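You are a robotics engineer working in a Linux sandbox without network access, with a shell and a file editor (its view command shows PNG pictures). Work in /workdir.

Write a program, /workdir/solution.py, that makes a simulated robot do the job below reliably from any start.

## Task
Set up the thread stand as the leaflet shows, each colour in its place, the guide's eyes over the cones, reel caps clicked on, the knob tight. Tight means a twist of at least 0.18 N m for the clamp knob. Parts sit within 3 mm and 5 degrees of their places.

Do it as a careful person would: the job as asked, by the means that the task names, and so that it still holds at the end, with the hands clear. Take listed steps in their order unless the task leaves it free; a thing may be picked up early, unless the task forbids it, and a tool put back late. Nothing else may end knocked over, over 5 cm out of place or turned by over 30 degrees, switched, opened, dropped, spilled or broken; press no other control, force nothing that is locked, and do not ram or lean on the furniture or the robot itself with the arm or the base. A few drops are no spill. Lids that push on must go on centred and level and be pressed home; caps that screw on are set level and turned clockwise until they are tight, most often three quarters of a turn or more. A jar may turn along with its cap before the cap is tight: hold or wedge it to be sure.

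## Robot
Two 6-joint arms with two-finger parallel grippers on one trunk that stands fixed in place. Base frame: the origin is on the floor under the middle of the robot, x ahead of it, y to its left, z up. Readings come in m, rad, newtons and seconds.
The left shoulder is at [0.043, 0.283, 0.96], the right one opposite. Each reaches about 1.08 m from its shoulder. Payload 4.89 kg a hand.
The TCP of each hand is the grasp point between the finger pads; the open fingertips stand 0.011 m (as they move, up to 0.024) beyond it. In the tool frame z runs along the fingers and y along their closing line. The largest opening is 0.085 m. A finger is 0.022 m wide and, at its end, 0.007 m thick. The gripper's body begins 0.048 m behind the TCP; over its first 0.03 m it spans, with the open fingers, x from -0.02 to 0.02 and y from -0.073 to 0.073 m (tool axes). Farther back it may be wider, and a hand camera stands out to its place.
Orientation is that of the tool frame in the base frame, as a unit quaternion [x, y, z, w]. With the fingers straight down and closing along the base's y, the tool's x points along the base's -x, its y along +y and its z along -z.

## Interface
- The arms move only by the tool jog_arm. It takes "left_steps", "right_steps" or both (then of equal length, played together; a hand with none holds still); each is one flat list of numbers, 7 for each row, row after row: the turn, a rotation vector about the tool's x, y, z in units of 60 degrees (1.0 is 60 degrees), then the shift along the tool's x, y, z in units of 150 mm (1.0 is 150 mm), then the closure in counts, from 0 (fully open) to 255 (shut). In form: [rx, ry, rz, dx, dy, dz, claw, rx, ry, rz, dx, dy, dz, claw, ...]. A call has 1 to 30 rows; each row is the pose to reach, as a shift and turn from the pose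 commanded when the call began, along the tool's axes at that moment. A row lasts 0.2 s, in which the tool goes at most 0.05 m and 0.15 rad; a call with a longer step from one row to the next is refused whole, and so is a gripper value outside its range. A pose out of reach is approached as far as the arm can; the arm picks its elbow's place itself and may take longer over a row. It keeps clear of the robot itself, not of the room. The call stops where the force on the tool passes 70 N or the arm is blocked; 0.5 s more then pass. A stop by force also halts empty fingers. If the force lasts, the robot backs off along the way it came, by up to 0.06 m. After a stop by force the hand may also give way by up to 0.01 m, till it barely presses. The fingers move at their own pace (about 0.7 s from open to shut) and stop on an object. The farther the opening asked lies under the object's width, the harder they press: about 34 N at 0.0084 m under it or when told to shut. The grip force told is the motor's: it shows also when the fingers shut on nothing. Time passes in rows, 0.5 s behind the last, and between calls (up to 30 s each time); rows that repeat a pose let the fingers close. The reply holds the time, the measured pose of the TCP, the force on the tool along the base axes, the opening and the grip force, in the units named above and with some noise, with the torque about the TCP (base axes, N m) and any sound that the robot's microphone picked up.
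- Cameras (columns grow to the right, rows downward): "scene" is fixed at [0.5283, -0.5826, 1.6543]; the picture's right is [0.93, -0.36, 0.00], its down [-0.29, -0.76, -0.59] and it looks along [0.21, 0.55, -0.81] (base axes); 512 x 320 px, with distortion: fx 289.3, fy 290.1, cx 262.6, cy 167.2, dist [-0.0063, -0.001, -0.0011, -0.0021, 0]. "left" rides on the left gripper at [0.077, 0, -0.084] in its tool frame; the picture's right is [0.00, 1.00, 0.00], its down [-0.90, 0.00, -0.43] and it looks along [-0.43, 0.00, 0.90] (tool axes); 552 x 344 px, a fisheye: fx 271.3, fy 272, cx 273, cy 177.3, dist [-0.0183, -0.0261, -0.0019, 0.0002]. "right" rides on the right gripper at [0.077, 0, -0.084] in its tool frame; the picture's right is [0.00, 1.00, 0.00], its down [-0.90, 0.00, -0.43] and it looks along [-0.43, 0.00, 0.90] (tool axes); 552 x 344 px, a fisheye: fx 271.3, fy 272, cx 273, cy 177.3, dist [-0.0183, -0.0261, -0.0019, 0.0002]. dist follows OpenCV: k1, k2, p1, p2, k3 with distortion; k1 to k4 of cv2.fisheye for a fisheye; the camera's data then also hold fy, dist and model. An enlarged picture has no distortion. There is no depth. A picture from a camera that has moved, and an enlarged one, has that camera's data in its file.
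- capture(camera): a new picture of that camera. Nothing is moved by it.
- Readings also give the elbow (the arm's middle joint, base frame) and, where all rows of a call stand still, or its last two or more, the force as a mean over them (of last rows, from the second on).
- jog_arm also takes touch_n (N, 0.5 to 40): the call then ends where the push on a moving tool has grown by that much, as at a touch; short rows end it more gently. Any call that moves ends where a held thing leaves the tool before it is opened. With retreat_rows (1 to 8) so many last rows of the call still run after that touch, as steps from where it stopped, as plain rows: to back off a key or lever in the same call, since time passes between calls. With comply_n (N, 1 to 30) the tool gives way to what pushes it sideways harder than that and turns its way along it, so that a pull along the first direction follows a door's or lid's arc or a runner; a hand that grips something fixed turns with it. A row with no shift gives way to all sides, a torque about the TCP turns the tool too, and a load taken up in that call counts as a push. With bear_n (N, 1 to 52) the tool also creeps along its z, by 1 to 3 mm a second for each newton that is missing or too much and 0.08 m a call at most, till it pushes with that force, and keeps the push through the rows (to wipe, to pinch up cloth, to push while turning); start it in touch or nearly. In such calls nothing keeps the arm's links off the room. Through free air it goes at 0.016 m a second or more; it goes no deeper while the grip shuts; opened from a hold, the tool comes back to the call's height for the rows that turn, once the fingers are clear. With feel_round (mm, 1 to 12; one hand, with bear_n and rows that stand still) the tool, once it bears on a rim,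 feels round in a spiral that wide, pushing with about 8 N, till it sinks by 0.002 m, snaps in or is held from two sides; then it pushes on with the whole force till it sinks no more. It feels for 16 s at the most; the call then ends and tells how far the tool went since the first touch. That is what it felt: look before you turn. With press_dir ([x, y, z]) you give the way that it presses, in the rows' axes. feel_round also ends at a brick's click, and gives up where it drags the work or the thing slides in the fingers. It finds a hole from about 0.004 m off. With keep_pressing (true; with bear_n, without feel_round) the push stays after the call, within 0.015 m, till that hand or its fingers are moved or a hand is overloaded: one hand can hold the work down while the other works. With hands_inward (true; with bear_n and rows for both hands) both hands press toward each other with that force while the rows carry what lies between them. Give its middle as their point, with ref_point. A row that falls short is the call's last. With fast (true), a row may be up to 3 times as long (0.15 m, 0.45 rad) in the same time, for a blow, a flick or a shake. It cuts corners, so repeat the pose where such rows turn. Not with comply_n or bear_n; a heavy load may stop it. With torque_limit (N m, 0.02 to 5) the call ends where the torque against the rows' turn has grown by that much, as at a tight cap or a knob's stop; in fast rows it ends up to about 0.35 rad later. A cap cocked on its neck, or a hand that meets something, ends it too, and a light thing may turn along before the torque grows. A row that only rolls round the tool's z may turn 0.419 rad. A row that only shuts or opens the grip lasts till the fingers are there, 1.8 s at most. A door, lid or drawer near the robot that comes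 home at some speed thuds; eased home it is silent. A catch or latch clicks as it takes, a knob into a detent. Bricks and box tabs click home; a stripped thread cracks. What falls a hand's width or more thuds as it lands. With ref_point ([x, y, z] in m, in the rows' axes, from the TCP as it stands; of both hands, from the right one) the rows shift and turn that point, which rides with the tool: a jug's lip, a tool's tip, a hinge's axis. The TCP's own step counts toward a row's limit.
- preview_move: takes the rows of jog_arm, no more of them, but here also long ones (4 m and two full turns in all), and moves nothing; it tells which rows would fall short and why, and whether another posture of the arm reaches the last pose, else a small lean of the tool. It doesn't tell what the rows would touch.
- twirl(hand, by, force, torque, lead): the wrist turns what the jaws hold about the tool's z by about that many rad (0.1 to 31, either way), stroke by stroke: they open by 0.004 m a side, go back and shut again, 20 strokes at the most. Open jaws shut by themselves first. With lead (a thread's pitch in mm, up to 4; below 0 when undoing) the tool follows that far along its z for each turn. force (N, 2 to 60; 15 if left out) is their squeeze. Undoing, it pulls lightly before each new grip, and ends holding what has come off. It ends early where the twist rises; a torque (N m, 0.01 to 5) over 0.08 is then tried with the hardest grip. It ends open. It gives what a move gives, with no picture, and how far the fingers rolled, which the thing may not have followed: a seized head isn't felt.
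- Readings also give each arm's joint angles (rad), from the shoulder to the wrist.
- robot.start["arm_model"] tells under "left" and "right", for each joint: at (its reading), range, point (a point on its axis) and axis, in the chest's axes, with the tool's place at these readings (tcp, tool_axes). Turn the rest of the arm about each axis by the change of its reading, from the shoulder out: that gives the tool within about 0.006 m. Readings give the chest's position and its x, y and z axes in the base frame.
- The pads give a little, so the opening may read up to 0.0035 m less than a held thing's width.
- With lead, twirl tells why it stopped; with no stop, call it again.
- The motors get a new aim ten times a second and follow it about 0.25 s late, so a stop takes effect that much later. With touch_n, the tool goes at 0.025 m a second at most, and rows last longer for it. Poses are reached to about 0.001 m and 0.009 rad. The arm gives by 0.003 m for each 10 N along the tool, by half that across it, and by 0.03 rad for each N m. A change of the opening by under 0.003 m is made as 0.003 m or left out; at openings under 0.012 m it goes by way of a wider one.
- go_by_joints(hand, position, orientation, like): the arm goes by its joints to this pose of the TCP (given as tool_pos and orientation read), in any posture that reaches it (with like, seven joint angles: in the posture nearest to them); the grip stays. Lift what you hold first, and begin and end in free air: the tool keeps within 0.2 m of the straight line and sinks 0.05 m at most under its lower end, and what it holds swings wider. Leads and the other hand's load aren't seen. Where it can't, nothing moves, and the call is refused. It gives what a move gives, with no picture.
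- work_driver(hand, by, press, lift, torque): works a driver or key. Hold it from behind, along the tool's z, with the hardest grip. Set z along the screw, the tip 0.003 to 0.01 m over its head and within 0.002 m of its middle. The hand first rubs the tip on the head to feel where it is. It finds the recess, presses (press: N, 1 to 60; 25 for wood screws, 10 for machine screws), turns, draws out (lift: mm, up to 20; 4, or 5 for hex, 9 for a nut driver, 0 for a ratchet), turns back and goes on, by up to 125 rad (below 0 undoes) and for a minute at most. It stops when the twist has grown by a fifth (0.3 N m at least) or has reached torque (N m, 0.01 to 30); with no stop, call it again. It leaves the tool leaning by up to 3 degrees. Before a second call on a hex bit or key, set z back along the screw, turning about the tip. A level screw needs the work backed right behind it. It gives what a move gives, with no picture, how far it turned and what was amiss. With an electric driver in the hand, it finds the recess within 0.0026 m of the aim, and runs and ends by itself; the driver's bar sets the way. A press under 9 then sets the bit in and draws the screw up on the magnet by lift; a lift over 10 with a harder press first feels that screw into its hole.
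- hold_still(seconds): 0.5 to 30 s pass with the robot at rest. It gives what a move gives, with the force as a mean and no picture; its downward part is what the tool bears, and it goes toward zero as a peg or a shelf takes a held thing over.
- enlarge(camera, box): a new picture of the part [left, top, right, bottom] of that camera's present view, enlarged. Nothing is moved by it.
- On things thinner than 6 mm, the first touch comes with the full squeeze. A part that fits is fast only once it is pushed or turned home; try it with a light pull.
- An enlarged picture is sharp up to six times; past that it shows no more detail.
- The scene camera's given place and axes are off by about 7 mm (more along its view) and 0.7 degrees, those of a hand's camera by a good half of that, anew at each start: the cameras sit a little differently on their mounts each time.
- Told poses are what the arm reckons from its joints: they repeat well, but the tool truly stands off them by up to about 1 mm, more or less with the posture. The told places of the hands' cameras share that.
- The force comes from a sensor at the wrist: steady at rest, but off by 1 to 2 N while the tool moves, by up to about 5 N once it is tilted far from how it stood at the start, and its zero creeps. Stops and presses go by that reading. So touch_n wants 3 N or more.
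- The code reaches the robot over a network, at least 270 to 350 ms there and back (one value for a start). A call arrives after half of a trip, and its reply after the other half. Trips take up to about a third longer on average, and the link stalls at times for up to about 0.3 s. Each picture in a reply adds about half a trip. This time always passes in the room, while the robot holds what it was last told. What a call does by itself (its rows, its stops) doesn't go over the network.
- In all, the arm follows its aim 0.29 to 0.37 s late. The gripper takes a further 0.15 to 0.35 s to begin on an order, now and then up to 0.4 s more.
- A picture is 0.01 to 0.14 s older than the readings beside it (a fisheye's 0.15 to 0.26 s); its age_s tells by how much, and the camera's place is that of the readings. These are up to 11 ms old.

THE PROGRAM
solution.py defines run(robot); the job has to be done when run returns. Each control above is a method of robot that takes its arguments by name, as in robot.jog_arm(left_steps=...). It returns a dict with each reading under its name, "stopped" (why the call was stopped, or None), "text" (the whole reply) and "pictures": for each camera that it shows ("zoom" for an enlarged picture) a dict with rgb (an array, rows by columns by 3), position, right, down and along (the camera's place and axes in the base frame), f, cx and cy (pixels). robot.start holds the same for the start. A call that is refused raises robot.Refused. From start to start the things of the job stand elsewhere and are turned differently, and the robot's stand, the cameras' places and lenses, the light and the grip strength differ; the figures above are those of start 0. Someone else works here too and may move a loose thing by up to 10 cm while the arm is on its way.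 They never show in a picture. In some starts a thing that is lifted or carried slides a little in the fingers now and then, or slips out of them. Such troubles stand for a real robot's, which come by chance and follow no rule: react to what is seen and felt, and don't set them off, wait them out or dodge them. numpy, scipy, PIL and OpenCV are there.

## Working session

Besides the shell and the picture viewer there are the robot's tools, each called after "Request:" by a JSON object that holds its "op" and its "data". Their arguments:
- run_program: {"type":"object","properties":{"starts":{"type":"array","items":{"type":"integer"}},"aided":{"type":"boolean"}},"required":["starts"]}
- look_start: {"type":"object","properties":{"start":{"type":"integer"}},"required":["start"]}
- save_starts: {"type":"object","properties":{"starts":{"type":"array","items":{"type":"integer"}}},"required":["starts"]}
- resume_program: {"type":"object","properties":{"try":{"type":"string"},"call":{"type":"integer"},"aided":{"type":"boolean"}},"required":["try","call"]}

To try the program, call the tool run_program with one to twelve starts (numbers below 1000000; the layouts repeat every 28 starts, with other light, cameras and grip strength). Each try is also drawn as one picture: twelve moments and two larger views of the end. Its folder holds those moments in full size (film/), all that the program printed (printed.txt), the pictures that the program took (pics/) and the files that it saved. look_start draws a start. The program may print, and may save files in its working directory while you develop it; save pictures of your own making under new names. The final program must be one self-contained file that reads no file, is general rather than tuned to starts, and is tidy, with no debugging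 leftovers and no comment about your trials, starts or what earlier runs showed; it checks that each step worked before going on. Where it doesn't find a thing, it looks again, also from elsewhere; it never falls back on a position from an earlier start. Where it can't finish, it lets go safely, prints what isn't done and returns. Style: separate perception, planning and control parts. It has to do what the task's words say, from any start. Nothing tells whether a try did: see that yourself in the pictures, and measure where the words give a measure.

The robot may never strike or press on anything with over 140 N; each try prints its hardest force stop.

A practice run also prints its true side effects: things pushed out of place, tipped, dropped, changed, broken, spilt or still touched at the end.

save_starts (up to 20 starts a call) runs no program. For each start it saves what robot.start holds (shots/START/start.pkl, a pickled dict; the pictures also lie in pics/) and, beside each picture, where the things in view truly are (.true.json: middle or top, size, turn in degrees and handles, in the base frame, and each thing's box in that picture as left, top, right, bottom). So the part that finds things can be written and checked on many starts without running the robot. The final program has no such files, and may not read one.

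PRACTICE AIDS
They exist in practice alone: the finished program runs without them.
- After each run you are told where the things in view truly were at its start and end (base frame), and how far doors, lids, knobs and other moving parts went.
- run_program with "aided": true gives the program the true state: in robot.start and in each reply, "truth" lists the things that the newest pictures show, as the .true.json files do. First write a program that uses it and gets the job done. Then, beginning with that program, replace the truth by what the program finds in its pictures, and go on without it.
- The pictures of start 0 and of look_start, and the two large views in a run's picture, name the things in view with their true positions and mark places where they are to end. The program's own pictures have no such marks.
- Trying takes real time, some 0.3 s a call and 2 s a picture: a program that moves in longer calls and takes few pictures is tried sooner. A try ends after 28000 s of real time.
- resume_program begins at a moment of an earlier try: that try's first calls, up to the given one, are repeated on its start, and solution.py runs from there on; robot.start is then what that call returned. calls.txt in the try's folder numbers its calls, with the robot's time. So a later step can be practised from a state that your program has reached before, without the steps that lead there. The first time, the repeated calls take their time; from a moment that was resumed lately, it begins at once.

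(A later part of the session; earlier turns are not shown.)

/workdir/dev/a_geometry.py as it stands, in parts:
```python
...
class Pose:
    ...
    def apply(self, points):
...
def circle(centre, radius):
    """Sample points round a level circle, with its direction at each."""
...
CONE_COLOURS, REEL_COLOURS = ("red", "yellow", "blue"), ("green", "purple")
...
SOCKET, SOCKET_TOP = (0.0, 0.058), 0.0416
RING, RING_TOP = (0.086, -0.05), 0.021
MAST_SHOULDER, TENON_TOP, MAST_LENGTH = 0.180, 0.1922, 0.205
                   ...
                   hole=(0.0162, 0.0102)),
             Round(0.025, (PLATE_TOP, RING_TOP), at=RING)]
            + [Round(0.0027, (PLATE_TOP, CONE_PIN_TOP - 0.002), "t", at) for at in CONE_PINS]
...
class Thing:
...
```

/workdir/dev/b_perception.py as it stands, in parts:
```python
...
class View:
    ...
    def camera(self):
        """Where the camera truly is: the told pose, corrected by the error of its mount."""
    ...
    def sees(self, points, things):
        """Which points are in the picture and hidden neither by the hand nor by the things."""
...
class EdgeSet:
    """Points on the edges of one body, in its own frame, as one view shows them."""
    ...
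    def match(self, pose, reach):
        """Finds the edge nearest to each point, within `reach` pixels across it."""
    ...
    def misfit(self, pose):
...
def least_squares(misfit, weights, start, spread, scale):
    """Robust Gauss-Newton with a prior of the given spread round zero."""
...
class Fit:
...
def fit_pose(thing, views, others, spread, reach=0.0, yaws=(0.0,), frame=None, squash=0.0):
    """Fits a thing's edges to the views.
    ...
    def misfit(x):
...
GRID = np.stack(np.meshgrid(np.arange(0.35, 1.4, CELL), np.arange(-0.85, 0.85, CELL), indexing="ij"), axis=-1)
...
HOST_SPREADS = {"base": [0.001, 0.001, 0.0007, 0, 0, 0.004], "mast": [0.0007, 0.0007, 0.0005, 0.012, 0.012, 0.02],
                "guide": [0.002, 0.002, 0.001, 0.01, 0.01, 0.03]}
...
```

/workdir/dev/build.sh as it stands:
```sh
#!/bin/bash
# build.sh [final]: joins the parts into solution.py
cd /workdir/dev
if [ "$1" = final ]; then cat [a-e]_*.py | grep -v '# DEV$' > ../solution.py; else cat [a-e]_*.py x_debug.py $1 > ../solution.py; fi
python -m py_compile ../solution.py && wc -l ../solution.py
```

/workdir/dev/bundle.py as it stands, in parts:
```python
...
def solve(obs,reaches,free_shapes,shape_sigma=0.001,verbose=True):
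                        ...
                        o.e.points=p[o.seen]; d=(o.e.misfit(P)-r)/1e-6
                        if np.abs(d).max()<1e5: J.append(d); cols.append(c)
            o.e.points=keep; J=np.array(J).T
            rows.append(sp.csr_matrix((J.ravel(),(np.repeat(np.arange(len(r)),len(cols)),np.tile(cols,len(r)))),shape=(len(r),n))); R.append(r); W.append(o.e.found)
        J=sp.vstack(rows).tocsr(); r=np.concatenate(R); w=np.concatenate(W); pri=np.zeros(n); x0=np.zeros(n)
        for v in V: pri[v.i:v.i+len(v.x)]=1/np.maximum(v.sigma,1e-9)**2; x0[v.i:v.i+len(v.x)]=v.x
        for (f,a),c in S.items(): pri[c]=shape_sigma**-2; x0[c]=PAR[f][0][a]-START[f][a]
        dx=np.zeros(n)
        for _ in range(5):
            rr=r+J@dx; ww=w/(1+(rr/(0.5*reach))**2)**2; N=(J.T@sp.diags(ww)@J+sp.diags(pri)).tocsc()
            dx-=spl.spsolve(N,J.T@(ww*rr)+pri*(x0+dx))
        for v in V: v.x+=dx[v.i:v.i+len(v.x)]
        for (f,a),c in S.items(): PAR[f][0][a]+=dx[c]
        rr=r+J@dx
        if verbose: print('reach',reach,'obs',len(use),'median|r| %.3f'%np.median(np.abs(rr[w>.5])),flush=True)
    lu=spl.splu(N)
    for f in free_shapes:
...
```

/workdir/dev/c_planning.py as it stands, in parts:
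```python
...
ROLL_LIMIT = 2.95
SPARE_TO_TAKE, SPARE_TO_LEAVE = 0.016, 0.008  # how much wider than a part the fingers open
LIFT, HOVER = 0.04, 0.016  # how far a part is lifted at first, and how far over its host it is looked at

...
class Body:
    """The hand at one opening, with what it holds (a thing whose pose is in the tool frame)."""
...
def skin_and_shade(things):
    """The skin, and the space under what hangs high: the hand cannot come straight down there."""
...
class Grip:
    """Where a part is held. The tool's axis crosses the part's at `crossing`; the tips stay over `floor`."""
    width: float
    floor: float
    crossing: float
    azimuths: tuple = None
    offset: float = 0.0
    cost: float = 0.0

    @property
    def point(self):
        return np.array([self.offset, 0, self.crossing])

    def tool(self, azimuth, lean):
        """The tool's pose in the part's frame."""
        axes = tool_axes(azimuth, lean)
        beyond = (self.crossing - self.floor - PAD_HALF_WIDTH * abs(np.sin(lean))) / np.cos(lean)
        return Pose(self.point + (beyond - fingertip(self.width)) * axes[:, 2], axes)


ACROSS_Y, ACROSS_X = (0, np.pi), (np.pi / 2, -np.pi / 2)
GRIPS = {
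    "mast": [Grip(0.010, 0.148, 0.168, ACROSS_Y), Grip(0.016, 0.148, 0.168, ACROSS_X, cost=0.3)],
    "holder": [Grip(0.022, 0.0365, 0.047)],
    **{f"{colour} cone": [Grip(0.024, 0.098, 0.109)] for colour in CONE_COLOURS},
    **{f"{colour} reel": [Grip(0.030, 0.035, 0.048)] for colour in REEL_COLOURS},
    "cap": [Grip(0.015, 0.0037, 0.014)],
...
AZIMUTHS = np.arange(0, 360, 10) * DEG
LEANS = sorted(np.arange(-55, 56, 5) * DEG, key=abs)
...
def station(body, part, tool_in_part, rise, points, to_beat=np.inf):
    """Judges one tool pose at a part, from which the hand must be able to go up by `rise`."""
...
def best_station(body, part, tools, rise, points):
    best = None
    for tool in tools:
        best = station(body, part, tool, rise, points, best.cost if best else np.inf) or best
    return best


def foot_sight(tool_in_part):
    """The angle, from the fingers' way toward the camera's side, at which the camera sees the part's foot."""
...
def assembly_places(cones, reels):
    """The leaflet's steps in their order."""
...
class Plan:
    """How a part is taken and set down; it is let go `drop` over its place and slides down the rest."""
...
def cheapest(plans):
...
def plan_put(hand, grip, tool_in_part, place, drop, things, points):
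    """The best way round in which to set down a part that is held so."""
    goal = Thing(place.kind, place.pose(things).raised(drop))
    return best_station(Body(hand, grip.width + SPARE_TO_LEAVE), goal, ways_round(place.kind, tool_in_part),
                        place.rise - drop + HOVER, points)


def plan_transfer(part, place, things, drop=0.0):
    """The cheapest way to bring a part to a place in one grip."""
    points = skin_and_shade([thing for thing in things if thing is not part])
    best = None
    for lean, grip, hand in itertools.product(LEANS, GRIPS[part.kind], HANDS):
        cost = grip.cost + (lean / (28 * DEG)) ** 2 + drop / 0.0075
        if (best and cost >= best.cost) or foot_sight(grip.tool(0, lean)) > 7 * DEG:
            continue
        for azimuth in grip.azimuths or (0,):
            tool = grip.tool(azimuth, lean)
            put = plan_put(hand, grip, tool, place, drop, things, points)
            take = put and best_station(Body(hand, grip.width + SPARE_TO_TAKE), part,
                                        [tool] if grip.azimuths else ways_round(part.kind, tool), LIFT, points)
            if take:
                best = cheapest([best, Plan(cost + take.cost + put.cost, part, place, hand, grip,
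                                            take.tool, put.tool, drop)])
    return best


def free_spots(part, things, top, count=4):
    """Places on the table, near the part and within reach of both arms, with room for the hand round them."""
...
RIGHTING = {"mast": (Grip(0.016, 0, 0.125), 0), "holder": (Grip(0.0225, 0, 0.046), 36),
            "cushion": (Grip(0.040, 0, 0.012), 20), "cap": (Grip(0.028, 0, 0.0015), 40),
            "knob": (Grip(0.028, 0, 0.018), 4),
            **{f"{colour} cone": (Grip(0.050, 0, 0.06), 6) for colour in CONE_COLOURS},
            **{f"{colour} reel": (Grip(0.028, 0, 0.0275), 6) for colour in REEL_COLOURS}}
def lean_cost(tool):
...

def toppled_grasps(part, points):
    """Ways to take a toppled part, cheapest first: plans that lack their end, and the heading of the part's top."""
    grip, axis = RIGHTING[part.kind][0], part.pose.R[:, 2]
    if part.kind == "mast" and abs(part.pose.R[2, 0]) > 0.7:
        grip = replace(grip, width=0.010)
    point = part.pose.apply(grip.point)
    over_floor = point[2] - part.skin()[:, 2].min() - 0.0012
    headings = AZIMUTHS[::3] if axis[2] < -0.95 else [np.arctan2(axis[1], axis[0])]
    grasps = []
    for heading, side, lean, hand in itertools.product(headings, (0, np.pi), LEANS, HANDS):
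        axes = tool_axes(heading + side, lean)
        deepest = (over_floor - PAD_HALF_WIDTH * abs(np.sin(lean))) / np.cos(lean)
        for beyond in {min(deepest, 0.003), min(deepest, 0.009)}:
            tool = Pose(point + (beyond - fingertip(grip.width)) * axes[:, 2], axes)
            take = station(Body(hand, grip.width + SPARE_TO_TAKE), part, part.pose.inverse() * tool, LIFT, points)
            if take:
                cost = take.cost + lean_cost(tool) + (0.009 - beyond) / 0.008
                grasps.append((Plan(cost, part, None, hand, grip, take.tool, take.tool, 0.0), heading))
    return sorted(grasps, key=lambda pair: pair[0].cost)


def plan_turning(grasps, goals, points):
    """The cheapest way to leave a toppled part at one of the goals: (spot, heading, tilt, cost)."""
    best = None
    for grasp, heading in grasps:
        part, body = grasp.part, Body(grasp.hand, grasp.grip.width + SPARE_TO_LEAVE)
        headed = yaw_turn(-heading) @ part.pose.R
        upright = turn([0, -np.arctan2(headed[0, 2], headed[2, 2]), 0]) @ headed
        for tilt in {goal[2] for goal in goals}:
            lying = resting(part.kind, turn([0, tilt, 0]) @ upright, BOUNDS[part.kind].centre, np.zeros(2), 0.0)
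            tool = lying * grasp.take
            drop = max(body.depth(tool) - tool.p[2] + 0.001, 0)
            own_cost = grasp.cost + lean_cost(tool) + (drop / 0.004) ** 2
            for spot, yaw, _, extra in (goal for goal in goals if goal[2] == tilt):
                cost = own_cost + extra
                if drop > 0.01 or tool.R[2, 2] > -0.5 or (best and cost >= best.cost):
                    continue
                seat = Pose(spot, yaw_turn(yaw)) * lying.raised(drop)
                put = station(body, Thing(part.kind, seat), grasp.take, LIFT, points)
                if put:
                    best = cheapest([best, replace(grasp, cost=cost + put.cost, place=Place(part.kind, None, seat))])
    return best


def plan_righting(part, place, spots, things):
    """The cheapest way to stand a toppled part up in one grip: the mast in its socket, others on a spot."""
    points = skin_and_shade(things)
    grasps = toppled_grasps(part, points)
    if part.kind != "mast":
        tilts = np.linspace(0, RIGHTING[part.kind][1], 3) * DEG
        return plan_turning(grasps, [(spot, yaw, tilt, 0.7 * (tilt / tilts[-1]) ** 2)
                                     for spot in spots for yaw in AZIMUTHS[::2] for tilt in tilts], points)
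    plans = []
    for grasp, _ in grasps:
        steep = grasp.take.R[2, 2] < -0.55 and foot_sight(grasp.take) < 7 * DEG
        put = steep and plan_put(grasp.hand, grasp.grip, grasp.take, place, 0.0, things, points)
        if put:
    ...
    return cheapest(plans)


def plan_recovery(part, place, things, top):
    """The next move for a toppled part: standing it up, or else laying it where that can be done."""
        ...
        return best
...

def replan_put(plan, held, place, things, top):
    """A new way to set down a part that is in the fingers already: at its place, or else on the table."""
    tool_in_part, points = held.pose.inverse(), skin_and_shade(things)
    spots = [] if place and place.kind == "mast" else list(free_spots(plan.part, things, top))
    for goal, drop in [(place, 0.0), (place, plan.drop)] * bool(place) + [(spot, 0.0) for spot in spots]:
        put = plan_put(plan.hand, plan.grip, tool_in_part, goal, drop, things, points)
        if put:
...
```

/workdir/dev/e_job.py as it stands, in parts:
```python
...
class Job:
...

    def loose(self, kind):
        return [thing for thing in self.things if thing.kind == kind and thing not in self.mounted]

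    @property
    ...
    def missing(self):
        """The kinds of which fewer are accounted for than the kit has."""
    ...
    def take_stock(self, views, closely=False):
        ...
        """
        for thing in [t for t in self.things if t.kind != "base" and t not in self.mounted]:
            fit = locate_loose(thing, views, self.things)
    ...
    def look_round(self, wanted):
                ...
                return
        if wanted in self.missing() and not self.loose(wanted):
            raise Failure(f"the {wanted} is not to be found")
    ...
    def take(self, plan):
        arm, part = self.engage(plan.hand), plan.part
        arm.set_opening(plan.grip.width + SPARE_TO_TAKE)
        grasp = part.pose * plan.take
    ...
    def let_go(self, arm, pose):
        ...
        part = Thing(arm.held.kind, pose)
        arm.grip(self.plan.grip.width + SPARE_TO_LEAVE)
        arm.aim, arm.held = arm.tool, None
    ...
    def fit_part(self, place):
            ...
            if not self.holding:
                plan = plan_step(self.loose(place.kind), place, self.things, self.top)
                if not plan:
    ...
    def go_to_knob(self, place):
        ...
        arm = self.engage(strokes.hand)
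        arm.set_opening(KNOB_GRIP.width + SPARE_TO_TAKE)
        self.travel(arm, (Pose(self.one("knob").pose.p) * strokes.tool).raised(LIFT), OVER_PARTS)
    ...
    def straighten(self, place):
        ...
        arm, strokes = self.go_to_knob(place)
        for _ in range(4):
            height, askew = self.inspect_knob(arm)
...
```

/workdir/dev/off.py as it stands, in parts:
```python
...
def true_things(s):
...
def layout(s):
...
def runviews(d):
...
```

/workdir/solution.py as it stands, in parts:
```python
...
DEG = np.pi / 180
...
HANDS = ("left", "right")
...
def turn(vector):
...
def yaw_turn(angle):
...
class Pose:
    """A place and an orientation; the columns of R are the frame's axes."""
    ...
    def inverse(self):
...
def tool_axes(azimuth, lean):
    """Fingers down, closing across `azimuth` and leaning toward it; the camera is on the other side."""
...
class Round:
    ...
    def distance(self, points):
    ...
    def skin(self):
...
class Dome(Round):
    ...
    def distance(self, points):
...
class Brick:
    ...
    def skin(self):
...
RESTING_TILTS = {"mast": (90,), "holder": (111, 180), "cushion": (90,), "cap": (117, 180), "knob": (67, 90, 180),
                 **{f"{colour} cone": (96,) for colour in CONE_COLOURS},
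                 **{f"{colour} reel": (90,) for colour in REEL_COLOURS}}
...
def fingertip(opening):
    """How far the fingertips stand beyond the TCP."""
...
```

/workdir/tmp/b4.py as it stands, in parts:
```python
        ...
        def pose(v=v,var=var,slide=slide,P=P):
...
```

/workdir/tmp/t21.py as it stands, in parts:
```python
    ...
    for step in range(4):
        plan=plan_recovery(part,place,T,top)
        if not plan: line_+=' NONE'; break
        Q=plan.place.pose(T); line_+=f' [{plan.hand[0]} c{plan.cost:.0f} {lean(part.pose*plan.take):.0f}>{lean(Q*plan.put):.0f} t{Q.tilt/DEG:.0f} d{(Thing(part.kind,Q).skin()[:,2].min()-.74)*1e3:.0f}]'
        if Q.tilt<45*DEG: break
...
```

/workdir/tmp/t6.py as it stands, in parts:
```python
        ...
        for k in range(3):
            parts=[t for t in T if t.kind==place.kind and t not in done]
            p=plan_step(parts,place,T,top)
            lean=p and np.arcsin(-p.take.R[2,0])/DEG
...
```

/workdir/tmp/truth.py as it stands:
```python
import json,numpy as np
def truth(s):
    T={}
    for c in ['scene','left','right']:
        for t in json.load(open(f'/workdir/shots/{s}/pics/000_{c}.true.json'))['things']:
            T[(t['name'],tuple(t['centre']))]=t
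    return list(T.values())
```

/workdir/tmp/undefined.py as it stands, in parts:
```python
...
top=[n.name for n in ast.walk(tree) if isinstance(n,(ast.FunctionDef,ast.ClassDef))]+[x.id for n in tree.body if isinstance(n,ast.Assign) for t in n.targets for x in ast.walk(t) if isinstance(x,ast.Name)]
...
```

View /workdir/tmp/g.png

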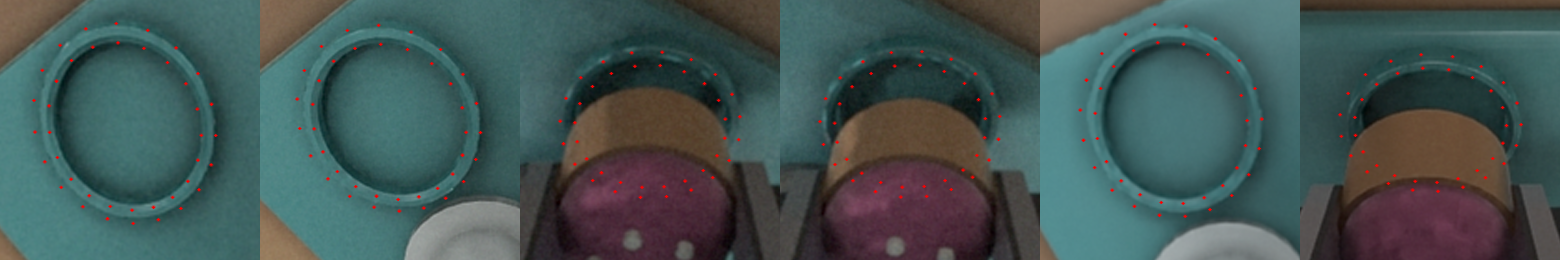

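```bash
cd /workdir; cat > tmp/t31.py <<'E'
exec(open('/workdir/dev/off.py').read())
from scipy.optimize import minimize
D=[]
for d in sorted(glob.glob('/workdir/runs/01[567]_start*')):
    V=runviews(d)
    for i,v in enumerate(V):
        B=[t for t in v.things if t.kind=='base']
        if i<6 or not B: continue
        b=B[0]; c=b.pose.apply([*RING,RING_TOP]); dist=np.linalg.norm(c-v.camera.p)
        if dist>.33 or any(t.kind=='cushion' and np.linalg.norm(t.pose.p-c)<.03 for t in v.things): continue
        oth=v.things+([Thing(v.held.kind,v.tool*v.held.pose)] if v.held else [])
        f=fit_pose(b,[v],oth,HOST_SPREADS['base'],0.005)
        if f.count<45 or f.support<.8: continue
        p,dd=circle(np.array([*RING,RING_TOP]),.0255); seen=v.sees(f.pose.apply(p),oth)
        if seen.sum()>15: D.append((v,f.pose,(p[seen,:2]-RING)/.0255,dd[seen]))
print(len(D))
def sets(x):
    return [(EdgeSet(v,np.c_[x[:2]+x[2]*u,np.full(len(u),x[3])],dd),P) for v,P,u,dd in D]
x=np.array([.085,-.05,.0208,.0205])
for reach in (5,4,3,2.5,2):
    S=sets(x)
    for e,P in S: e.match(P,reach)
    def mis(y):
        out=[]
        for (e,P),(v,_,u,dd) in zip(S,D):
            e.points=np.c_[(x+y)[:2]+(x+y)[2]*u,np.full(len(u),(x+y)[3])]; out.append(e.misfit(P))
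        return np.concatenate(out)
    w=np.concatenate([e.found for e,P in S]); y=least_squares(mis,w,np.zeros(4),np.full(4,.002),.6*reach); r=mis(y); x=x+y
    print((1e3*x).round(2),'support %.2f'%(w*(np.abs(r)<1.5)).mean(),'median %.2f'%np.median(np.abs(r)))
E
python tmp/t31.py
```

```text
99
[ 84.97 -49.99  20.7   19.59] support 0.85 median 0.46
[ 84.98 -50.    20.69  19.56] support 0.84 median 0.45
[ 85.02 -50.02  20.57  19.77] support 0.86 median 0.37
[ 85.03 -50.03  20.5   19.91] support 0.89 median 0.34
[ 85.04 -50.02  20.45  19.98] support 0.91 median 0.33
```

```bash
cd /workdir; sed -i 's|RING, RING_TOP = (0.086, -0.05), 0.021|RING, RING_TOP = (0.085, -0.05), 0.021|; s|Round(0.025, (PLATE_TOP, RING_TOP), at=RING)\]|Round(0.0245, (PLATE_TOP, RING_TOP - 0.0005), at=RING, bores=[(0.0205, 0.02)])]|' dev/a_geometry.py; grep -n "RING" dev/a_geometry.py; cat > tmp/t32.py <<'E'
exec(open('/workdir/dev/off.py').read())
rng=np.random.default_rng(int(sys.argv[1])); top=np.float32((GRID[...,0]>.57)&(GRID[...,0]<1.28)&(GRID[...,1]>-.63)&(GRID[...,1]<.67))
X=[]
for s in range(28):
    for t in true_things(s): X.append((t.kind.split()[-1],*t.pose.p[:2]))
for k in dict.fromkeys(x[0] for x in X):
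    a=np.array([x[1:] for x in X if x[0]==k]); print(k,a.min(0).round(2),a.max(0).round(2))
E
python tmp/t32.py 0; grep -B12 -A25 "slipped" runs/015_start32/log.txt | cut -c1-200 | head -90
```

```text
274:RING, RING_TOP = (0.085, -0.05), 0.021
288:             Round(0.0245, (PLATE_TOP, RING_TOP - 0.0005), at=RING, bores=[(0.0205, 0.02)])]
base [ 0.76 -0.09] [0.89 0.16]
holder [ 0.62 -0.08] [1.07 0.53]
cone [ 0.62 -0.  ] [1.07 0.58]
reel [ 0.6  -0.58] [1.01 0.04]
cushion [ 0.61 -0.49] [ 1.04 -0.12]
mast [ 0.75 -0.37] [ 0.98 -0.15]
block [ 0.75 -0.37] [ 0.98 -0.15]
guide [ 0.59 -0.15] [0.75 0.34]
cap [ 0.62 -0.51] [ 1.01 -0.08]
knob [ 0.6  -0.51] [ 0.98 -0.02]
```

```bash
cd /workdir; grep -n "SETBACK" runs/015_start32/log.txt; for n in $(grep -n "SETBACK" runs/015_start32/log.txt | cut -d: -f1); do sed -n "$((n-7)),$((n+1))p" runs/015_start32/log.txt | cut -c1-250; echo; done; cat runs/015_start32/printed.txt | cut -c1-150
```

```text
169:SETBACK something has been moved
208:SETBACK the left arm was stopped: stopped in row 4 (left hand): the held thing left the tool; the commanded pose is now the measured one
458:SETBACK the left arm was stopped: stopped in row 6 (left hand): the held thing left the tool; the commanded pose is now the measured one
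track base sup 0.97 n 135 shift [0.  0.1 0. ] turn [0. 0. 0.]
red cone l5 tries 0 h 0.0>0.0 | sup 0.97 [-0.4  0.5  0.8] tilt 0.4 yaw -0.0
== yellow cone left cost 1.1 Grip(width=0.024, floor=0.098, crossing=0.109, azimuths=None, offset=0.0, cost=0.0) 0 base
  jog left 14 {}  t 225.9 p [1.0423 0.3232 0.9005] off [-0.5733  0.6503 -0.0052] F [-1.3 -1.  -0.8] M [ 0.14 -0.21  0.05] open 0.0398 []
  view 24 t 225.9
refit yellow cone sup 0.99 n 124 shift [ 0.4 -0.4 -0.6] turn [0. 0. 0.]
strangers 944.0
SETBACK something has been moved
  jog left 5 {}  t 228.6 p [1.0422 0.3232 0.9406] off [-0.1  0.   0.1] F [-0.8 -0.5 -1.3] M [ 0.06 -0.2   0.  ] open 0.0402 []

  view 29 t 261.0
refit yellow cone sup 0.96 n 124 shift [ 0.5 -0.3 -0.6] turn [0. 0. 0.]
strangers 879.9999999999999
  jog left 2 {}  t 263.1 p [1.0432 0.3219 0.8739] off [ 0.0154 -0.2638  0.3318] F [-1.7 -1.  -0.9] M [ 0.12 -0.26  0.09] open 0.0398 []
  jog left 2 {'touch_n': 4.5}  t 264.6 p [1.0432 0.3219 0.8643] off [ 0.0154 -0.2638 -0.1111] F [-1.  -0.8 -0.4] M [ 0.08 -0.16  0.09] open 0.0398 []
  jog left 1 {}  t 266.4 p [1.0432 0.3219 0.8641] off [ 0.0154 -0.2638 -0.3111] F [-1.  -1.  -0.6] M [ 0.08 -0.18  0.1 ] open 0.0242 []
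  jog left 4 {} stopped in row 4 (left hand): the held thing left the tool; the commanded pose is now the measured one t 268.4 p [1.0433 0.3222 0.8848] off [0.1154 0.0362 0.3889] F [-0.4 -0.6 -1.2] M [ 0.07 -0.14  0.02] open 0.0000 []
SETBACK the left arm was stopped: stopped in row 4 (left hand): the held thing left the tool; the commanded pose is now the measured one
  jog left 5 {}  t 270.4 p [1.0431 0.3223 0.9247] off [-0.2  0.1 -0.1] F [-0.7 -0.5 -1.4] M [ 0.06 -0.2   0.02] open 0.0000 []

  view 63 t 608.2
refit guide sup 0.98 n 92 shift [-0.6  0.9  0.4] turn [0. 0. 0.]
  jog left 2 {}  t 610.1 p [ 0.7093 -0.034   0.7872] off [ 0.5681  0.4671 -0.0013] F [-0.3 -0.6  2.4] M [ 0.3  -0.06  0.03] open 0.0335 []
  jog left 4 {'touch_n': 4.5}  t 612.0 p [ 0.7093 -0.0339  0.7676] off [0.5681 0.5671 0.2843] F [-0.8 -0.5  2. ] M [ 0.25 -0.1   0.08] open 0.0335 []
  jog left 1 {}  t 613.7 p [ 0.7092 -0.0338  0.7675] off [0.4681 0.6671 0.1843] F [-1.  -0.4  1.9] M [ 0.22 -0.12  0.1 ] open 0.0179 []
  jog left 4 {}  t 615.5 p [ 0.7089 -0.0345  0.7875] off [ 0.1681 -0.0329  0.1843] F [-0.8 -0.2  0.9] M [ 0.16 -0.1   0.05] open 0.0179 []
  jog left 13 {} stopped in row 6 (left hand): the held thing left the tool; the commanded pose is now the measured one t 617.7 p [ 0.7279 -0.0279  0.9138] off [-152.9095  -58.3148  -87.0893] F [ 0.  -0.4  1.7] M [ 0.17 -0.01 -0.01] open 0.0000 ['hea
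SETBACK the left arm was stopped: stopped in row 6 (left hand): the held thing left the tool; the commanded pose is now the measured one
  jog left 5 {}  t 619.7 p [ 0.7278 -0.0277  0.9539] off [-0.1  0.2  0.1] F [-0.1 -0.4  1. ] M [ 0.14 -0.01 -0.01] open 0.0000 []

calibrated 0.92 [ 0.8612 -0.0006  0.7393] -86.5 [-1.5 -3.8  3.  -0.6  1.5  2.9] [ -2.6  -6.7   2.4 -12.5  -3.7  -0.1]
mast r25 tries 0 h 0.4>0.4 | sup 0.93 [-0.2 -0.  -0.1] tilt 0.1 yaw -0.1
holder l0 tries 0 h 0.4>0.4 | sup 0.93 [0.3 0.  0.1] tilt 0.4 yaw -0.0
holder r-10 tries 0 h -0.1>-0.1 | sup 0.93 [ 0.1 -0.5 -0.6] tilt 0.6 yaw 0.0
holder l20 tries 0 h -0.4>-0.4 | sup 0.94 [-0.1  0.  -0.4] tilt 0.5 yaw -0.0
red cone l5 tries 0 h 0.0>0.0 | sup 0.97 [-0.4  0.5  0.8] tilt 0.4 yaw -0.0
yellow cone: something has been moved
   looked round: base 0.93 missing []
yellow cone: the left arm was stopped: stopped in row 4 (left hand): the held thing left the tool; the commanded pose is now the measured one
   looked round: base 0.91 missing []
yellow cone l30 tries 0 h 0.1>0.1 | sup 0.97 [-0.3  0.2  0.6] tilt 0.3 yaw -0.0
blue cone l25 tries 0 h 0.3>0.3 | sup 0.98 [ 0.2 -0.5  1. ] tilt 0.5 yaw -0.0
green reel r15 tries 0 h 4.5>0.1 | sup 0.93 [-0.4  0.3  0.6] tilt 0.3 yaw -0.0
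purple reel r10 tries 5 h 0.6>0.6 | sup 0.89 [-0.1  0.5  0.2] tilt 0.4 yaw 0.0
cap l5 tries 0 h 10.5>1.5 | sup 0.97 [-0.6  0.4  1.7] tilt 1.1 yaw 0.0
cap r0 tries 0 h 9.4>1.0 | sup 0.80 [-0.3  0.   1.1] tilt 1.1 yaw 0.0
cushion r15 tries 4 h 2.1>2.1 | sup 0.96 [0.9 0.2 1.7] tilt 0.4 yaw 0.0
guide: the left arm was stopped: stopped in row 6 (left hand): the held thing left the tool; the commanded pose is now the measured one
   looked round: base 0.93 missing []
guide l40 tries 1 h 15.2>14.8 | sup 0.86 [-0.8 -0.9  1.6] tilt 1.7 yaw -0.1
knob r25 tries 0 h 7.9>7.9 | sup 0.84 [0.4 0.  6.7] tilt 1.0 yaw 0.0
tight after 6.07 turns, last 14 deg, height 0.7, guide yaw -1.1
The thread stand is set up.
```

```bash
cd /workdir; python - <<'E'
f='dev/c_planning.py'; s=open(f).read()
def rep(a,b,n=1):
    global s
    assert s.count(a)>=1,a
    s=s.replace(a,b)
rep('''SPARE_TO_TAKE, SPARE_TO_LEAVE = 0.016, 0.008  # how much wider than a part the fingers open
''','''WIDE_SPARE, NARROW_SPARE = 0.016, 0.008  # how much wider than a part the fingers open
''')
rep('''    offset: float = 0.0
    cost: float = 0.0

    @property
    def point(self):
        return np.array([self.offset, 0, self.crossing])
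''','''    offset: float = 0.0
    cost: float = 0.0
    spare: float = WIDE_SPARE

    @property
    def point(self):
        return np.array([self.offset, 0, self.crossing])

    @property
    def to_take(self):
        return self.width + self.spare

    @property
    def to_leave(self):
        return self.width + NARROW_SPARE

    def narrowed(self):
        """The same grip for a crowded place."""
        return replace(self, spare=NARROW_SPARE, cost=self.cost + 5)
''')
rep('Body(hand, grip.width + SPARE_TO_LEAVE)','Body(hand, grip.to_leave)')
rep('Body(hand, grip.width + SPARE_TO_TAKE)','Body(hand, grip.to_take)')
rep('Body(grasp.hand, grasp.grip.width + SPARE_TO_LEAVE)','Body(grasp.hand, grasp.grip.to_leave)')
rep('''    best = None
    for lean, grip, hand in itertools.product(LEANS, GRIPS[part.kind], HANDS):
        cost''','''    best = None
    for crowded, lean, grip, hand in itertools.product((False, True), LEANS, GRIPS[part.kind], HANDS):
        grip = grip.narrowed() if crowded else grip
        cost''')
old=s[s.index('def toppled_grasps'):s.index('def plan_turning')]
rep(old,'''def toppled_grips(part, awkward):
    """Grips for a toppled part, each with the angle by which the hand is canted about the part's length."""
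    grip = RIGHTING[part.kind][0]
    grips, cants = [grip, grip.narrowed()][:1 + awkward], np.array([0, -20, 20][:1 + 2 * awkward]) * DEG
    if part.kind != "mast":
        return list(itertools.product(grips, cants))
    width = 0.010 if abs(part.pose.R[2, 0]) > 0.7 else 0.016
    return [(replace(grip, width=width, crossing=grip.crossing + shift, cost=grip.cost + abs(shift) / 0.03), 0.0)
            for grip in grips for shift in (0, 0.035, -0.035, -0.07)[:2 + 2 * awkward]]


def toppled_grasps(part, points, awkward):
    """Ways to take a toppled part, cheapest first: plans that lack their end, and the heading of the part's top."""
    axis, floor = part.pose.R[:, 2], part.skin()[:, 2].min() + 0.0012
    headings = AZIMUTHS[::3] if axis[2] < -0.95 else [np.arctan2(axis[1], axis[0])]
    grasps = []
    for (grip, cant), hand in itertools.product(toppled_grips(part, awkward), HANDS):
        body, point, tip = Body(hand, grip.to_take), part.pose.apply(grip.point), fingertip(grip.width)
        for heading, side, lean in itertools.product(headings, (0, np.pi), LEANS):
            axes = turn(cant * yaw_turn(heading)[:, 0]) @ tool_axes(heading + side, lean)
            depth = max(body.depth(Pose(R=axes)), Body(hand, grip.width).depth(Pose(R=axes)))
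            deepest = tip - (point[2] - depth - floor) / axes[2, 2]
            for beyond in {min(deepest, 0.003), min(deepest, 0.009)} if deepest > -0.004 else ():
                tool = Pose(point + (beyond - tip) * axes[:, 2], axes)
                take = station(body, part, part.pose.inverse() * tool, LIFT, points)
                if take:
                    cost = grip.cost + take.cost + lean_cost(tool) + (0.009 - beyond) / 0.008 + abs(cant) / (7 * DEG)
                    grasps.append((Plan(cost, part, None, hand, grip, take.tool, take.tool, 0.0), heading))
    return sorted(grasps, key=lambda pair: pair[0].cost)


''')
rep('''def plan_righting(part, place, spots, things):
    """The cheapest way to stand a toppled part up in one grip: the mast in its socket, others on a spot."""
    points = skin_and_shade(things)
    grasps = toppled_grasps(part, points)
    if part.kind != "mast":
        tilts = np.linspace(0, RIGHTING[part.kind][1], 3) * DEG
''','''def plan_righting(grasps, place, spots, things):
    """The cheapest way to stand a toppled part up in one grip: the mast in its socket, others on a spot."""
    points = skin_and_shade(things)
    if place.kind != "mast":
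        tilts = np.linspace(0, RIGHTING[place.kind][1], 3) * DEG
''')
old=s[s.index('def plan_recovery'):s.index('def replan_put')]
rep(old,'''def plan_recovery(part, place, things, top, awkward=False):
    """The next move for a toppled part: standing it up, or else laying it where that can be done."""
    others = [thing for thing in things if thing is not part]
    points, tilt = skin_and_shade(others), RESTING_TILTS[part.kind][0] * DEG
    spots = [spot.seat.p for spot in free_spots(part, things, top)]
    grasps = toppled_grasps(part, points, awkward)
    best = plan_righting(grasps, place, spots, others)
    if best and best.cost < 10:
        return best
    for spot, yaw in itertools.product(spots[:3], AZIMUTHS[::4]):
        first = plan_turning(grasps, [(spot, yaw, tilt, 0.0), (spot, yaw, max(tilt, 100 * DEG), 1.0)], points)
        if first and not (best and 0.5 * first.cost + 6 >= best.cost):
            laid = Thing(part.kind, first.place.seat)
            onward = plan_righting(toppled_grasps(laid, points, False), place, [spot], others)
            best = cheapest([best, onward and replace(first, cost=0.5 * first.cost + onward.cost + 2)])
    return best if best or awkward else plan_recovery(part, place, things, top, awkward=True)


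def plan_fitting(parts, place, things, top):
    """The cheapest way to bring one of the upright parts to its place: at once, or else to a better spot first."""
    drops = (0, 0.02) if place.kind.endswith(("reel", "holder")) else (0,)

    def direct(part, others):
        return cheapest(plan_transfer(part, place, others, drop) for drop in drops)

    best = cheapest(direct(part, things) for part in parts)
    if place.kind == "mast" or (best and best.cost < 5):
        return best
    for part in parts:
        for spot in free_spots(part, things, top):
            onward = direct(Thing(part.kind, spot.seat), [thing for thing in things if thing is not part])
            first = onward and plan_transfer(part, spot, things)
            if first:
                best = cheapest([best, replace(first, cost=0.5 * first.cost + onward.cost + 2)])
    return best


def plan_clearing(parts, loose, things, top):
    """A way to put aside the loose part that stands nearest to one of the parts, and so may be in the way."""
    gaps = [(min(other.distance(part.skin()).min() for part in parts), other) for other in loose
            if other not in parts and other.kind in GRIPS and other.kind != "mast" and not other.toppled]
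    for gap, other in sorted(gaps, key=lambda pair: pair[0]):
        plan = gap < 0.06 and cheapest(plan_transfer(other, spot, things) for spot in free_spots(other, things, top))
        if plan:
            return plan
    return None


def plan_step(place, loose, things, top):
    """The next move toward getting one of the loose parts to the place."""
    parts = [part for part in loose if part.kind == place.kind]
    for part in parts:
        recovery = part.toppled and plan_recovery(part, place, things, top)
        if recovery:
            return recovery
    return parts and (plan_fitting([part for part in parts if not part.toppled], place, things, top)
                      or plan_clearing(parts, loose, things, top))


''')
rep('''    spots = [] if place and place.kind == "mast" else list(free_spots(plan.part, things, top))
    for goal, drop in [(place, 0.0), (place, plan.drop)] * bool(place) + [(spot, 0.0) for spot in spots]:
''','''    goals = [(place, 0.0), (place, plan.drop)] if place and place.kind == held.kind else []
    if held.kind != "mast" or not goals:
        goals += [(spot, 0.0) for spot in free_spots(plan.part, things, top)]
    for goal, drop in goals:
''')
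open(f,'w').write(s)
f='dev/e_job.py'; s=open(f).read()
s=s.replace('plan.grip.width + SPARE_TO_TAKE','plan.grip.to_take').replace('self.plan.grip.width + SPARE_TO_LEAVE','self.plan.grip.to_leave').replace('KNOB_GRIP.width + SPARE_TO_TAKE','KNOB_GRIP.to_take')
rep('''    def loose(self, kind):
        return [thing for thing in self.things if thing.kind == kind and thing not in self.mounted]
''','''    @property
    def loose(self):
        return [thing for thing in self.things if thing.kind != "base" and thing not in self.mounted]
''')
rep('for thing in [t for t in self.things if t.kind != "base" and t not in self.mounted]:','for thing in self.loose:')
rep('if wanted in self.missing() and not self.loose(wanted):','if wanted in self.missing() and not any(thing.kind == wanted for thing in self.loose):')
rep('plan_step(self.loose(place.kind), place, self.things, self.top)','plan_step(place, self.loose, self.things, self.top)')
open(f,'w').write(s)
E
dev/build.sh; python tmp/undefined.py solution.py
sed -i 's/parts=\[t for t in T if t.kind==place.kind and t not in done\]/parts=[t for t in T if t.kind==place.kind and t not in done]; loose=[t for t in T if t not in done]/; s/plan_step(parts,place,T,top)/plan_step(place,loose,T,top)/' tmp/t6.py
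python - <<'E'
s=open('/workdir/tmp/t21.py').read()
s=s.replace("plan=plan_recovery(part,place,T,top)","plan=plan_step(place,[t for t in T if not hasattr(t,'m') and (t is part or t.kind!=part.kind)],T,top)")
s=s.replace("        Q=plan.place.pose(T);","        if plan.part is not part: line_+=' clear '+plan.part.kind; plan.part.pose=plan.place.seat; continue\n        Q=plan.place.pose(T);").replace("range(4):","range(5):")
open('/workdir/tmp/t21.py','w').write(s)
E
(python tmp/t21.py 1 22 > tmp/o1.txt 2>&1 &  python tmp/t21.py 2 22 > tmp/o2.txt 2>&1; wait); cat tmp/o1.txt tmp/o2.txt
```

```text
2193 ../solution.py
undefined []
unused ['run']
13 cap         tilt 117 at 1.04 -0.26 gap 57: [r c9 23>-53 t40 d0] 1s
23 cap         tilt 117 at 0.62 -0.19 gap 30: [r c4 -45>32 t40 d1] 1s
10 green reel  tilt  90 at 1.00 -0.44 gap 140: [r c8 -33>52 t3 d0] 2s
 7 holder      tilt 111 at 0.70  0.21 gap 10: [r c5 50>-25 t36 d0] 1s
22 red cone    tilt  96 at 0.90  0.49 gap 140: [l c4 45>-48 t3 d0] 1s
14 cap         tilt 180 at 0.64 -0.38 gap 173: [r c7 -30>33 t117 d0] [l c4 -35>42 t40 d0] 34s
10 holder      tilt 111 at 0.79  0.25 gap  7: [l c8 5>5 t111 d0] [r c4 30>-45 t36 d0] 4s
17 red cone    tilt  96 at 0.80  0.18 gap 14: [l c6 0>0 t96 d0] [l c4 -45>48 t3 d0] 2s
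18 cap         tilt 117 at 0.62 -0.30 gap 78: [r c4 45>-32 t40 d1] 1s
22 green reel  tilt  90 at 0.80 -0.41 gap 20: [r c4 -30>54 t6 d0] 0s
23 cushion     tilt  90 at 0.66 -0.42 gap 160: [r c3 35>-35 t20 d0] 1s
10 cap         tilt 117 at 0.89 -0.48 gap 194: [r c4 45>-32 t40 d1] 1s
 7 cushion     tilt  90 at 0.98 -0.33 gap 50: [r c5 10>10 t90 d0] [r c3 -20>50 t20 d1] 4s
 8 cap         tilt 117 at 0.70 -0.35 gap 78: [r c4 -45>32 t40 d1] 1s
 2 red cone    tilt  96 at 0.85  0.43 gap 152: [l c4 -45>48 t3 d0] 1s
 2 cushion     tilt  90 at 0.90 -0.40 gap 59: [r c3 35>-35 t20 d0] 1s
 6 cap         tilt 180 at 0.88 -0.31 gap 65: [r c7 -30>33 t117 d0] [r c4 -35>42 t40 d0] 22s
16 cushion     tilt  90 at 0.59 -0.31 gap 145: [r c3 35>-35 t20 d0] 1s
15 mast        tilt  90 at 0.93 -0.31 gap  9: clear cap NONE 11s
18 cushion     tilt  90 at 0.95 -0.26 gap 47: [r c5 10>10 t90 d0] [l c3 -35>35 t20 d0] 3s
17 mast        tilt  90 at 0.96 -0.24 gap  4: [r c7 35>-55 t0 d14] 1s
24 green reel  tilt  90 at 0.97 -0.36 gap 85: [r c3 -40>47 t3 d0] 1s
23 red cone    tilt  96 at 0.74  0.16 gap 50: [l c4 45>-48 t3 d0] 1s
 4 holder      tilt 180 at 0.84  0.22 gap 49: clear blue cone NONE 9s
 9 green reel  tilt  90 at 0.69 -0.52 gap 181: [r c3 -40>47 t3 d0] 1s
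24 red cone    tilt  96 at 0.69  0.19 gap 17: [l c4 45>-48 t3 d0] 1s
19 cap         tilt 180 at 0.59 -0.14 gap 139: [r c7 -30>33 t117 d0] [r c4 -45>32 t40 d1] 29s
12 cap         tilt 117 at 0.89 -0.18 gap  9: clear cushion NONE 3s
 1 holder      tilt 180 at 0.69  0.15 gap 26: clear guide NONE 15s
 1 red cone    tilt  96 at 0.82  0.38 gap  7: [l c6 -0>-0 t96 d0] [r c4 -40>53 t3 d0] 1s
15 cap         tilt 180 at 1.08 -0.25 gap 34: NONE 6s
14 knob        tilt 180 at 0.86 -0.15 gap 47: [r c9 30>-50 t100 d0] [r c4 -50>50 t0 d0] 15s
 2 mast        tilt  90 at 1.00 -0.35 gap 25: [r c8 35>-55 t0 d14] 0s
 3 cushion     tilt  90 at 0.89 -0.47 gap 132: [r c4 15>-55 t20 d0] 0s
24 knob        tilt  90 at 0.64 -0.40 gap 200: [r c4 -40>50 t0 d0] 1s
 7 cap         tilt 180 at 0.72 -0.36 gap 33: [r c7 -30>33 t117 d0] [r c4 -45>32 t40 d1] 40s
23 knob        tilt  67 at 0.81 -0.27 gap 35: [r c2 30>-37 t0 d0] 2s
 3 cushion     tilt  90 at 0.79 -0.32 gap  3: [r c5 50>-30 t10 d0] 1s
15 mast        tilt  90 at 0.83 -0.34 gap  5: clear cushion clear cap NONE 11s
14 knob        tilt  90 at 0.91 -0.17 gap 87: [r c4 5>28 t67 d0] [r c2 -25>42 t0 d0] 2s
14 cap         tilt 117 at 0.67 -0.27 gap 78: [r c4 45>-32 t40 d1] 1s
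10 cap         tilt 180 at 0.67 -0.27 gap 37: [r c7 -30>33 t117 d0] [r c4 -45>32 t40 d1] 24s
19 holder      tilt 111 at 0.73  0.42 gap 35: [l c8 -19>56 t36 d0] 1s
 8 holder      tilt 180 at 0.71  0.22 gap  2: clear red cone clear red cone clear red cone clear red cone clear red cone 23s
```

```bash
cd /workdir; cat > tmp/t33.py <<'E'
exec(open('/workdir/dev/off.py').read())
place=assembly_places(CONE_COLOURS,REEL_COLOURS)[0]
for s in range(28):
    T=[t for t in layout(s) if t.kind!='mast']; points=skin_and_shade(T); out=[]
    for hand in HANDS:
      for az in (0,np.pi/2):
        ok=[]
        for lean in (-55,-45,-35,35,45,55):
            g=Grip(.016 if az else .01,.12,.135); tool=g.tool(az,lean*DEG)
            if foot_sight(tool)<7*DEG or 1:
                p=plan_put(hand,g,tool,place,0,T,points)
                if p: ok.append('%d%s'%(lean,'' if foot_sight(tool)<7*DEG else '*'))
        out.append(hand[0]+'YX'[bool(az)]+':'+','.join(ok))
    print(s,place.pose(T).p[:2].round(2),' '.join(out))
E
python tmp/t33.py
```

```text
0 [0.86 0.04] lY:-55,-45,-35,35,45,55* lX:-55,-45,-35,35,45,55* rY:-55,-45,-35,35,45,55* rX:-55,-45,-35,35,45,55*
1 [0.83 0.07] lY:-55,-45,-35,35,45,55* lX:-55,-45,-35,35,45,55* rY:-55,-45,-35,35,45,55* rX:-55,-45,-35,35,45,55*
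2 [0.71 0.02] lY:-55,-45,-35,35,45,55* lX:-55,-45,-35,35,45,55* rY:-55,-45,-35,35,45,55* rX:-55,-45,-35,35,45,55*
3 [ 0.92 -0.03] lY: lX:-45,-35,35,45,55* rY:-55,-45,-35,35,45,55* rX:-55,-45,-35,35,45,55*
4 [0.92 0.  ] lY:-55,-45,-35,35,45,55* lX:-55,-45,-35,35,45,55* rY:-55,-45,45,55* rX:-55,-45,-35,35,45,55*
5 [0.86 0.02] lY:-55,-45,-35,35,45,55* lX:-55,-45,-35,35,45,55* rY:-55,-45,-35,35,45,55* rX:-55,-45,-35,35,45,55*
6 [0.85 0.01] lY:-55,-45,-35,35,45,55* lX:-55,-45,-35,35,45,55* rY:-55,-45,-35,35,45,55* rX:-55,-45,-35,35,45,55*
7 [0.86 0.05] lY:-55,-45,-35,35,45,55* lX:-55,-45,-35,35,45,55* rY:-55,-45,-35,35,45,55* rX:-55,-45,-35,35,45,55*
8 [ 0.85 -0.03] lY:-55,-45,-35,35,45,55* lX:-55,-45,-35,35,45,55* rY:-45,-35,35,45,55* rX:-55,-45,-35,35,45,55*
9 [ 0.76 -0.03] lY:-55,-45,-35,35,45,55* lX:-55,-45,-35,35,45,55* rY:-55,-45,-35,35,45,55* rX:-55,-45,-35,35,45,55*
10 [ 0.84 -0.  ] lY:-55,-45,-35,35,45,55* lX:-55,-45,-35,35,45,55* rY:-55,-45,-35,35,45,55* rX:-55,-45,-35,35,45,55*
11 [0.8  0.02] lY:-55,-45,-35,35,45,55* lX:35,45,55* rY:-55,-45,-35,35,45,55* rX:-55,-45,-35,35,45,55*
12 [0.73 0.01] lY:-55,-45,-35,35,45,55* lX:-55,-45,-35,35,45,55* rY:-55,-45,-35,35,45,55* rX:-55,-45,-35,35,45,55*
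13 [0.85 0.03] lY:-55,-45,-35,35,45,55* lX:-55,-45,-35,35,45,55* rY:-55,-45,-35,35,45,55* rX:-55,-45,-35,35,45,55*
14 [0.86 0.15] lY:-55,-45,-35,35,45,55* lX:35,45,55* rY:-55,-45,45,55* rX:-55,-45,-35,35,45,55*
15 [ 0.82 -0.05] lY:-55,-45,-35,35,45,55* lX:-55,-45,-35,35,45,55* rY:-55,-45,-35,35,45,55* rX:35,45,55*
16 [0.86 0.05] lY:-55,-45,-35,35,45,55* lX:-55,-45,-35,35,45,55* rY:-55,-45,-35,35,45,55* rX:-55,-45,-35,35,45,55*
17 [ 0.86 -0.  ] lY:-55,-45,-35,35,45,55* lX:-55,-45,-35,35,45,55* rY:-55,-45,-35,35,45,55* rX:-55,-45,-35,35,45,55*
18 [ 0.87 -0.07] lY:-55,-45,-35,35,45,55* lX:-55,-45,-35,35,45,55* rY:-55,-45,-35,35,45,55* rX:-55,-45,-35,35,45,55*
19 [0.82 0.06] lY:-55,-45,-35,35,45,55* lX:35,45,55* rY:-55,-45,-35,35,45,55* rX:-55,-45,-35,35,45,55*
20 [ 0.86 -0.02] lY:-55,-45,-35,35,45,55* lX:-55,-45,-35,35,45,55* rY:-55,-45,-35,35,45,55* rX:-45,-35,35,45,55*
21 [0.85 0.06] lY:-55,-45,-35,35,45,55* lX:-55,-45,-35,35,45,55* rY:-55,-45,-35,35,45,55* rX:-55,-45,-35,35,45,55*
22 [ 0.92 -0.05] lY:-55,-45,45,55* lX:-55,-45,-35,35,45,55* rY: rX:35,45,55*
23 [ 0.87 -0.08] lY:-55,-45,-35,35,45,55* lX:-55,-45,-35,35,45,55* rY:-55,-45,-35,35,45,55* rX:-45,-35,35,45,55*
24 [ 0.86 -0.03] lY:-55,-45,-35,35,45,55* lX:-55,-45,-35,35,45,55* rY:-55,-45,-35,35,45,55* rX:-55,-45,-35,35,45,55*
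25 [ 0.85 -0.04] lY:-55,-45,-35,35,45,55* lX:-55,-45,-35,35,45,55* rY:-55,-45,-35,35,45,55* rX:-55,-45,-35,35,45,55*
26 [ 0.88 -0.08] lY:-55,-45,-35,35,45,55* lX:-55,-45,-35,35,45,55* rY:-55,-45,-35,35,45,55* rX:35,45,55*
27 [0.9  0.02] lY:35,45,55* lX:-55,-45,45,55* rY:-55,-45,-35,35,45,55* rX:-55,-45,-35,35,45,55*
```

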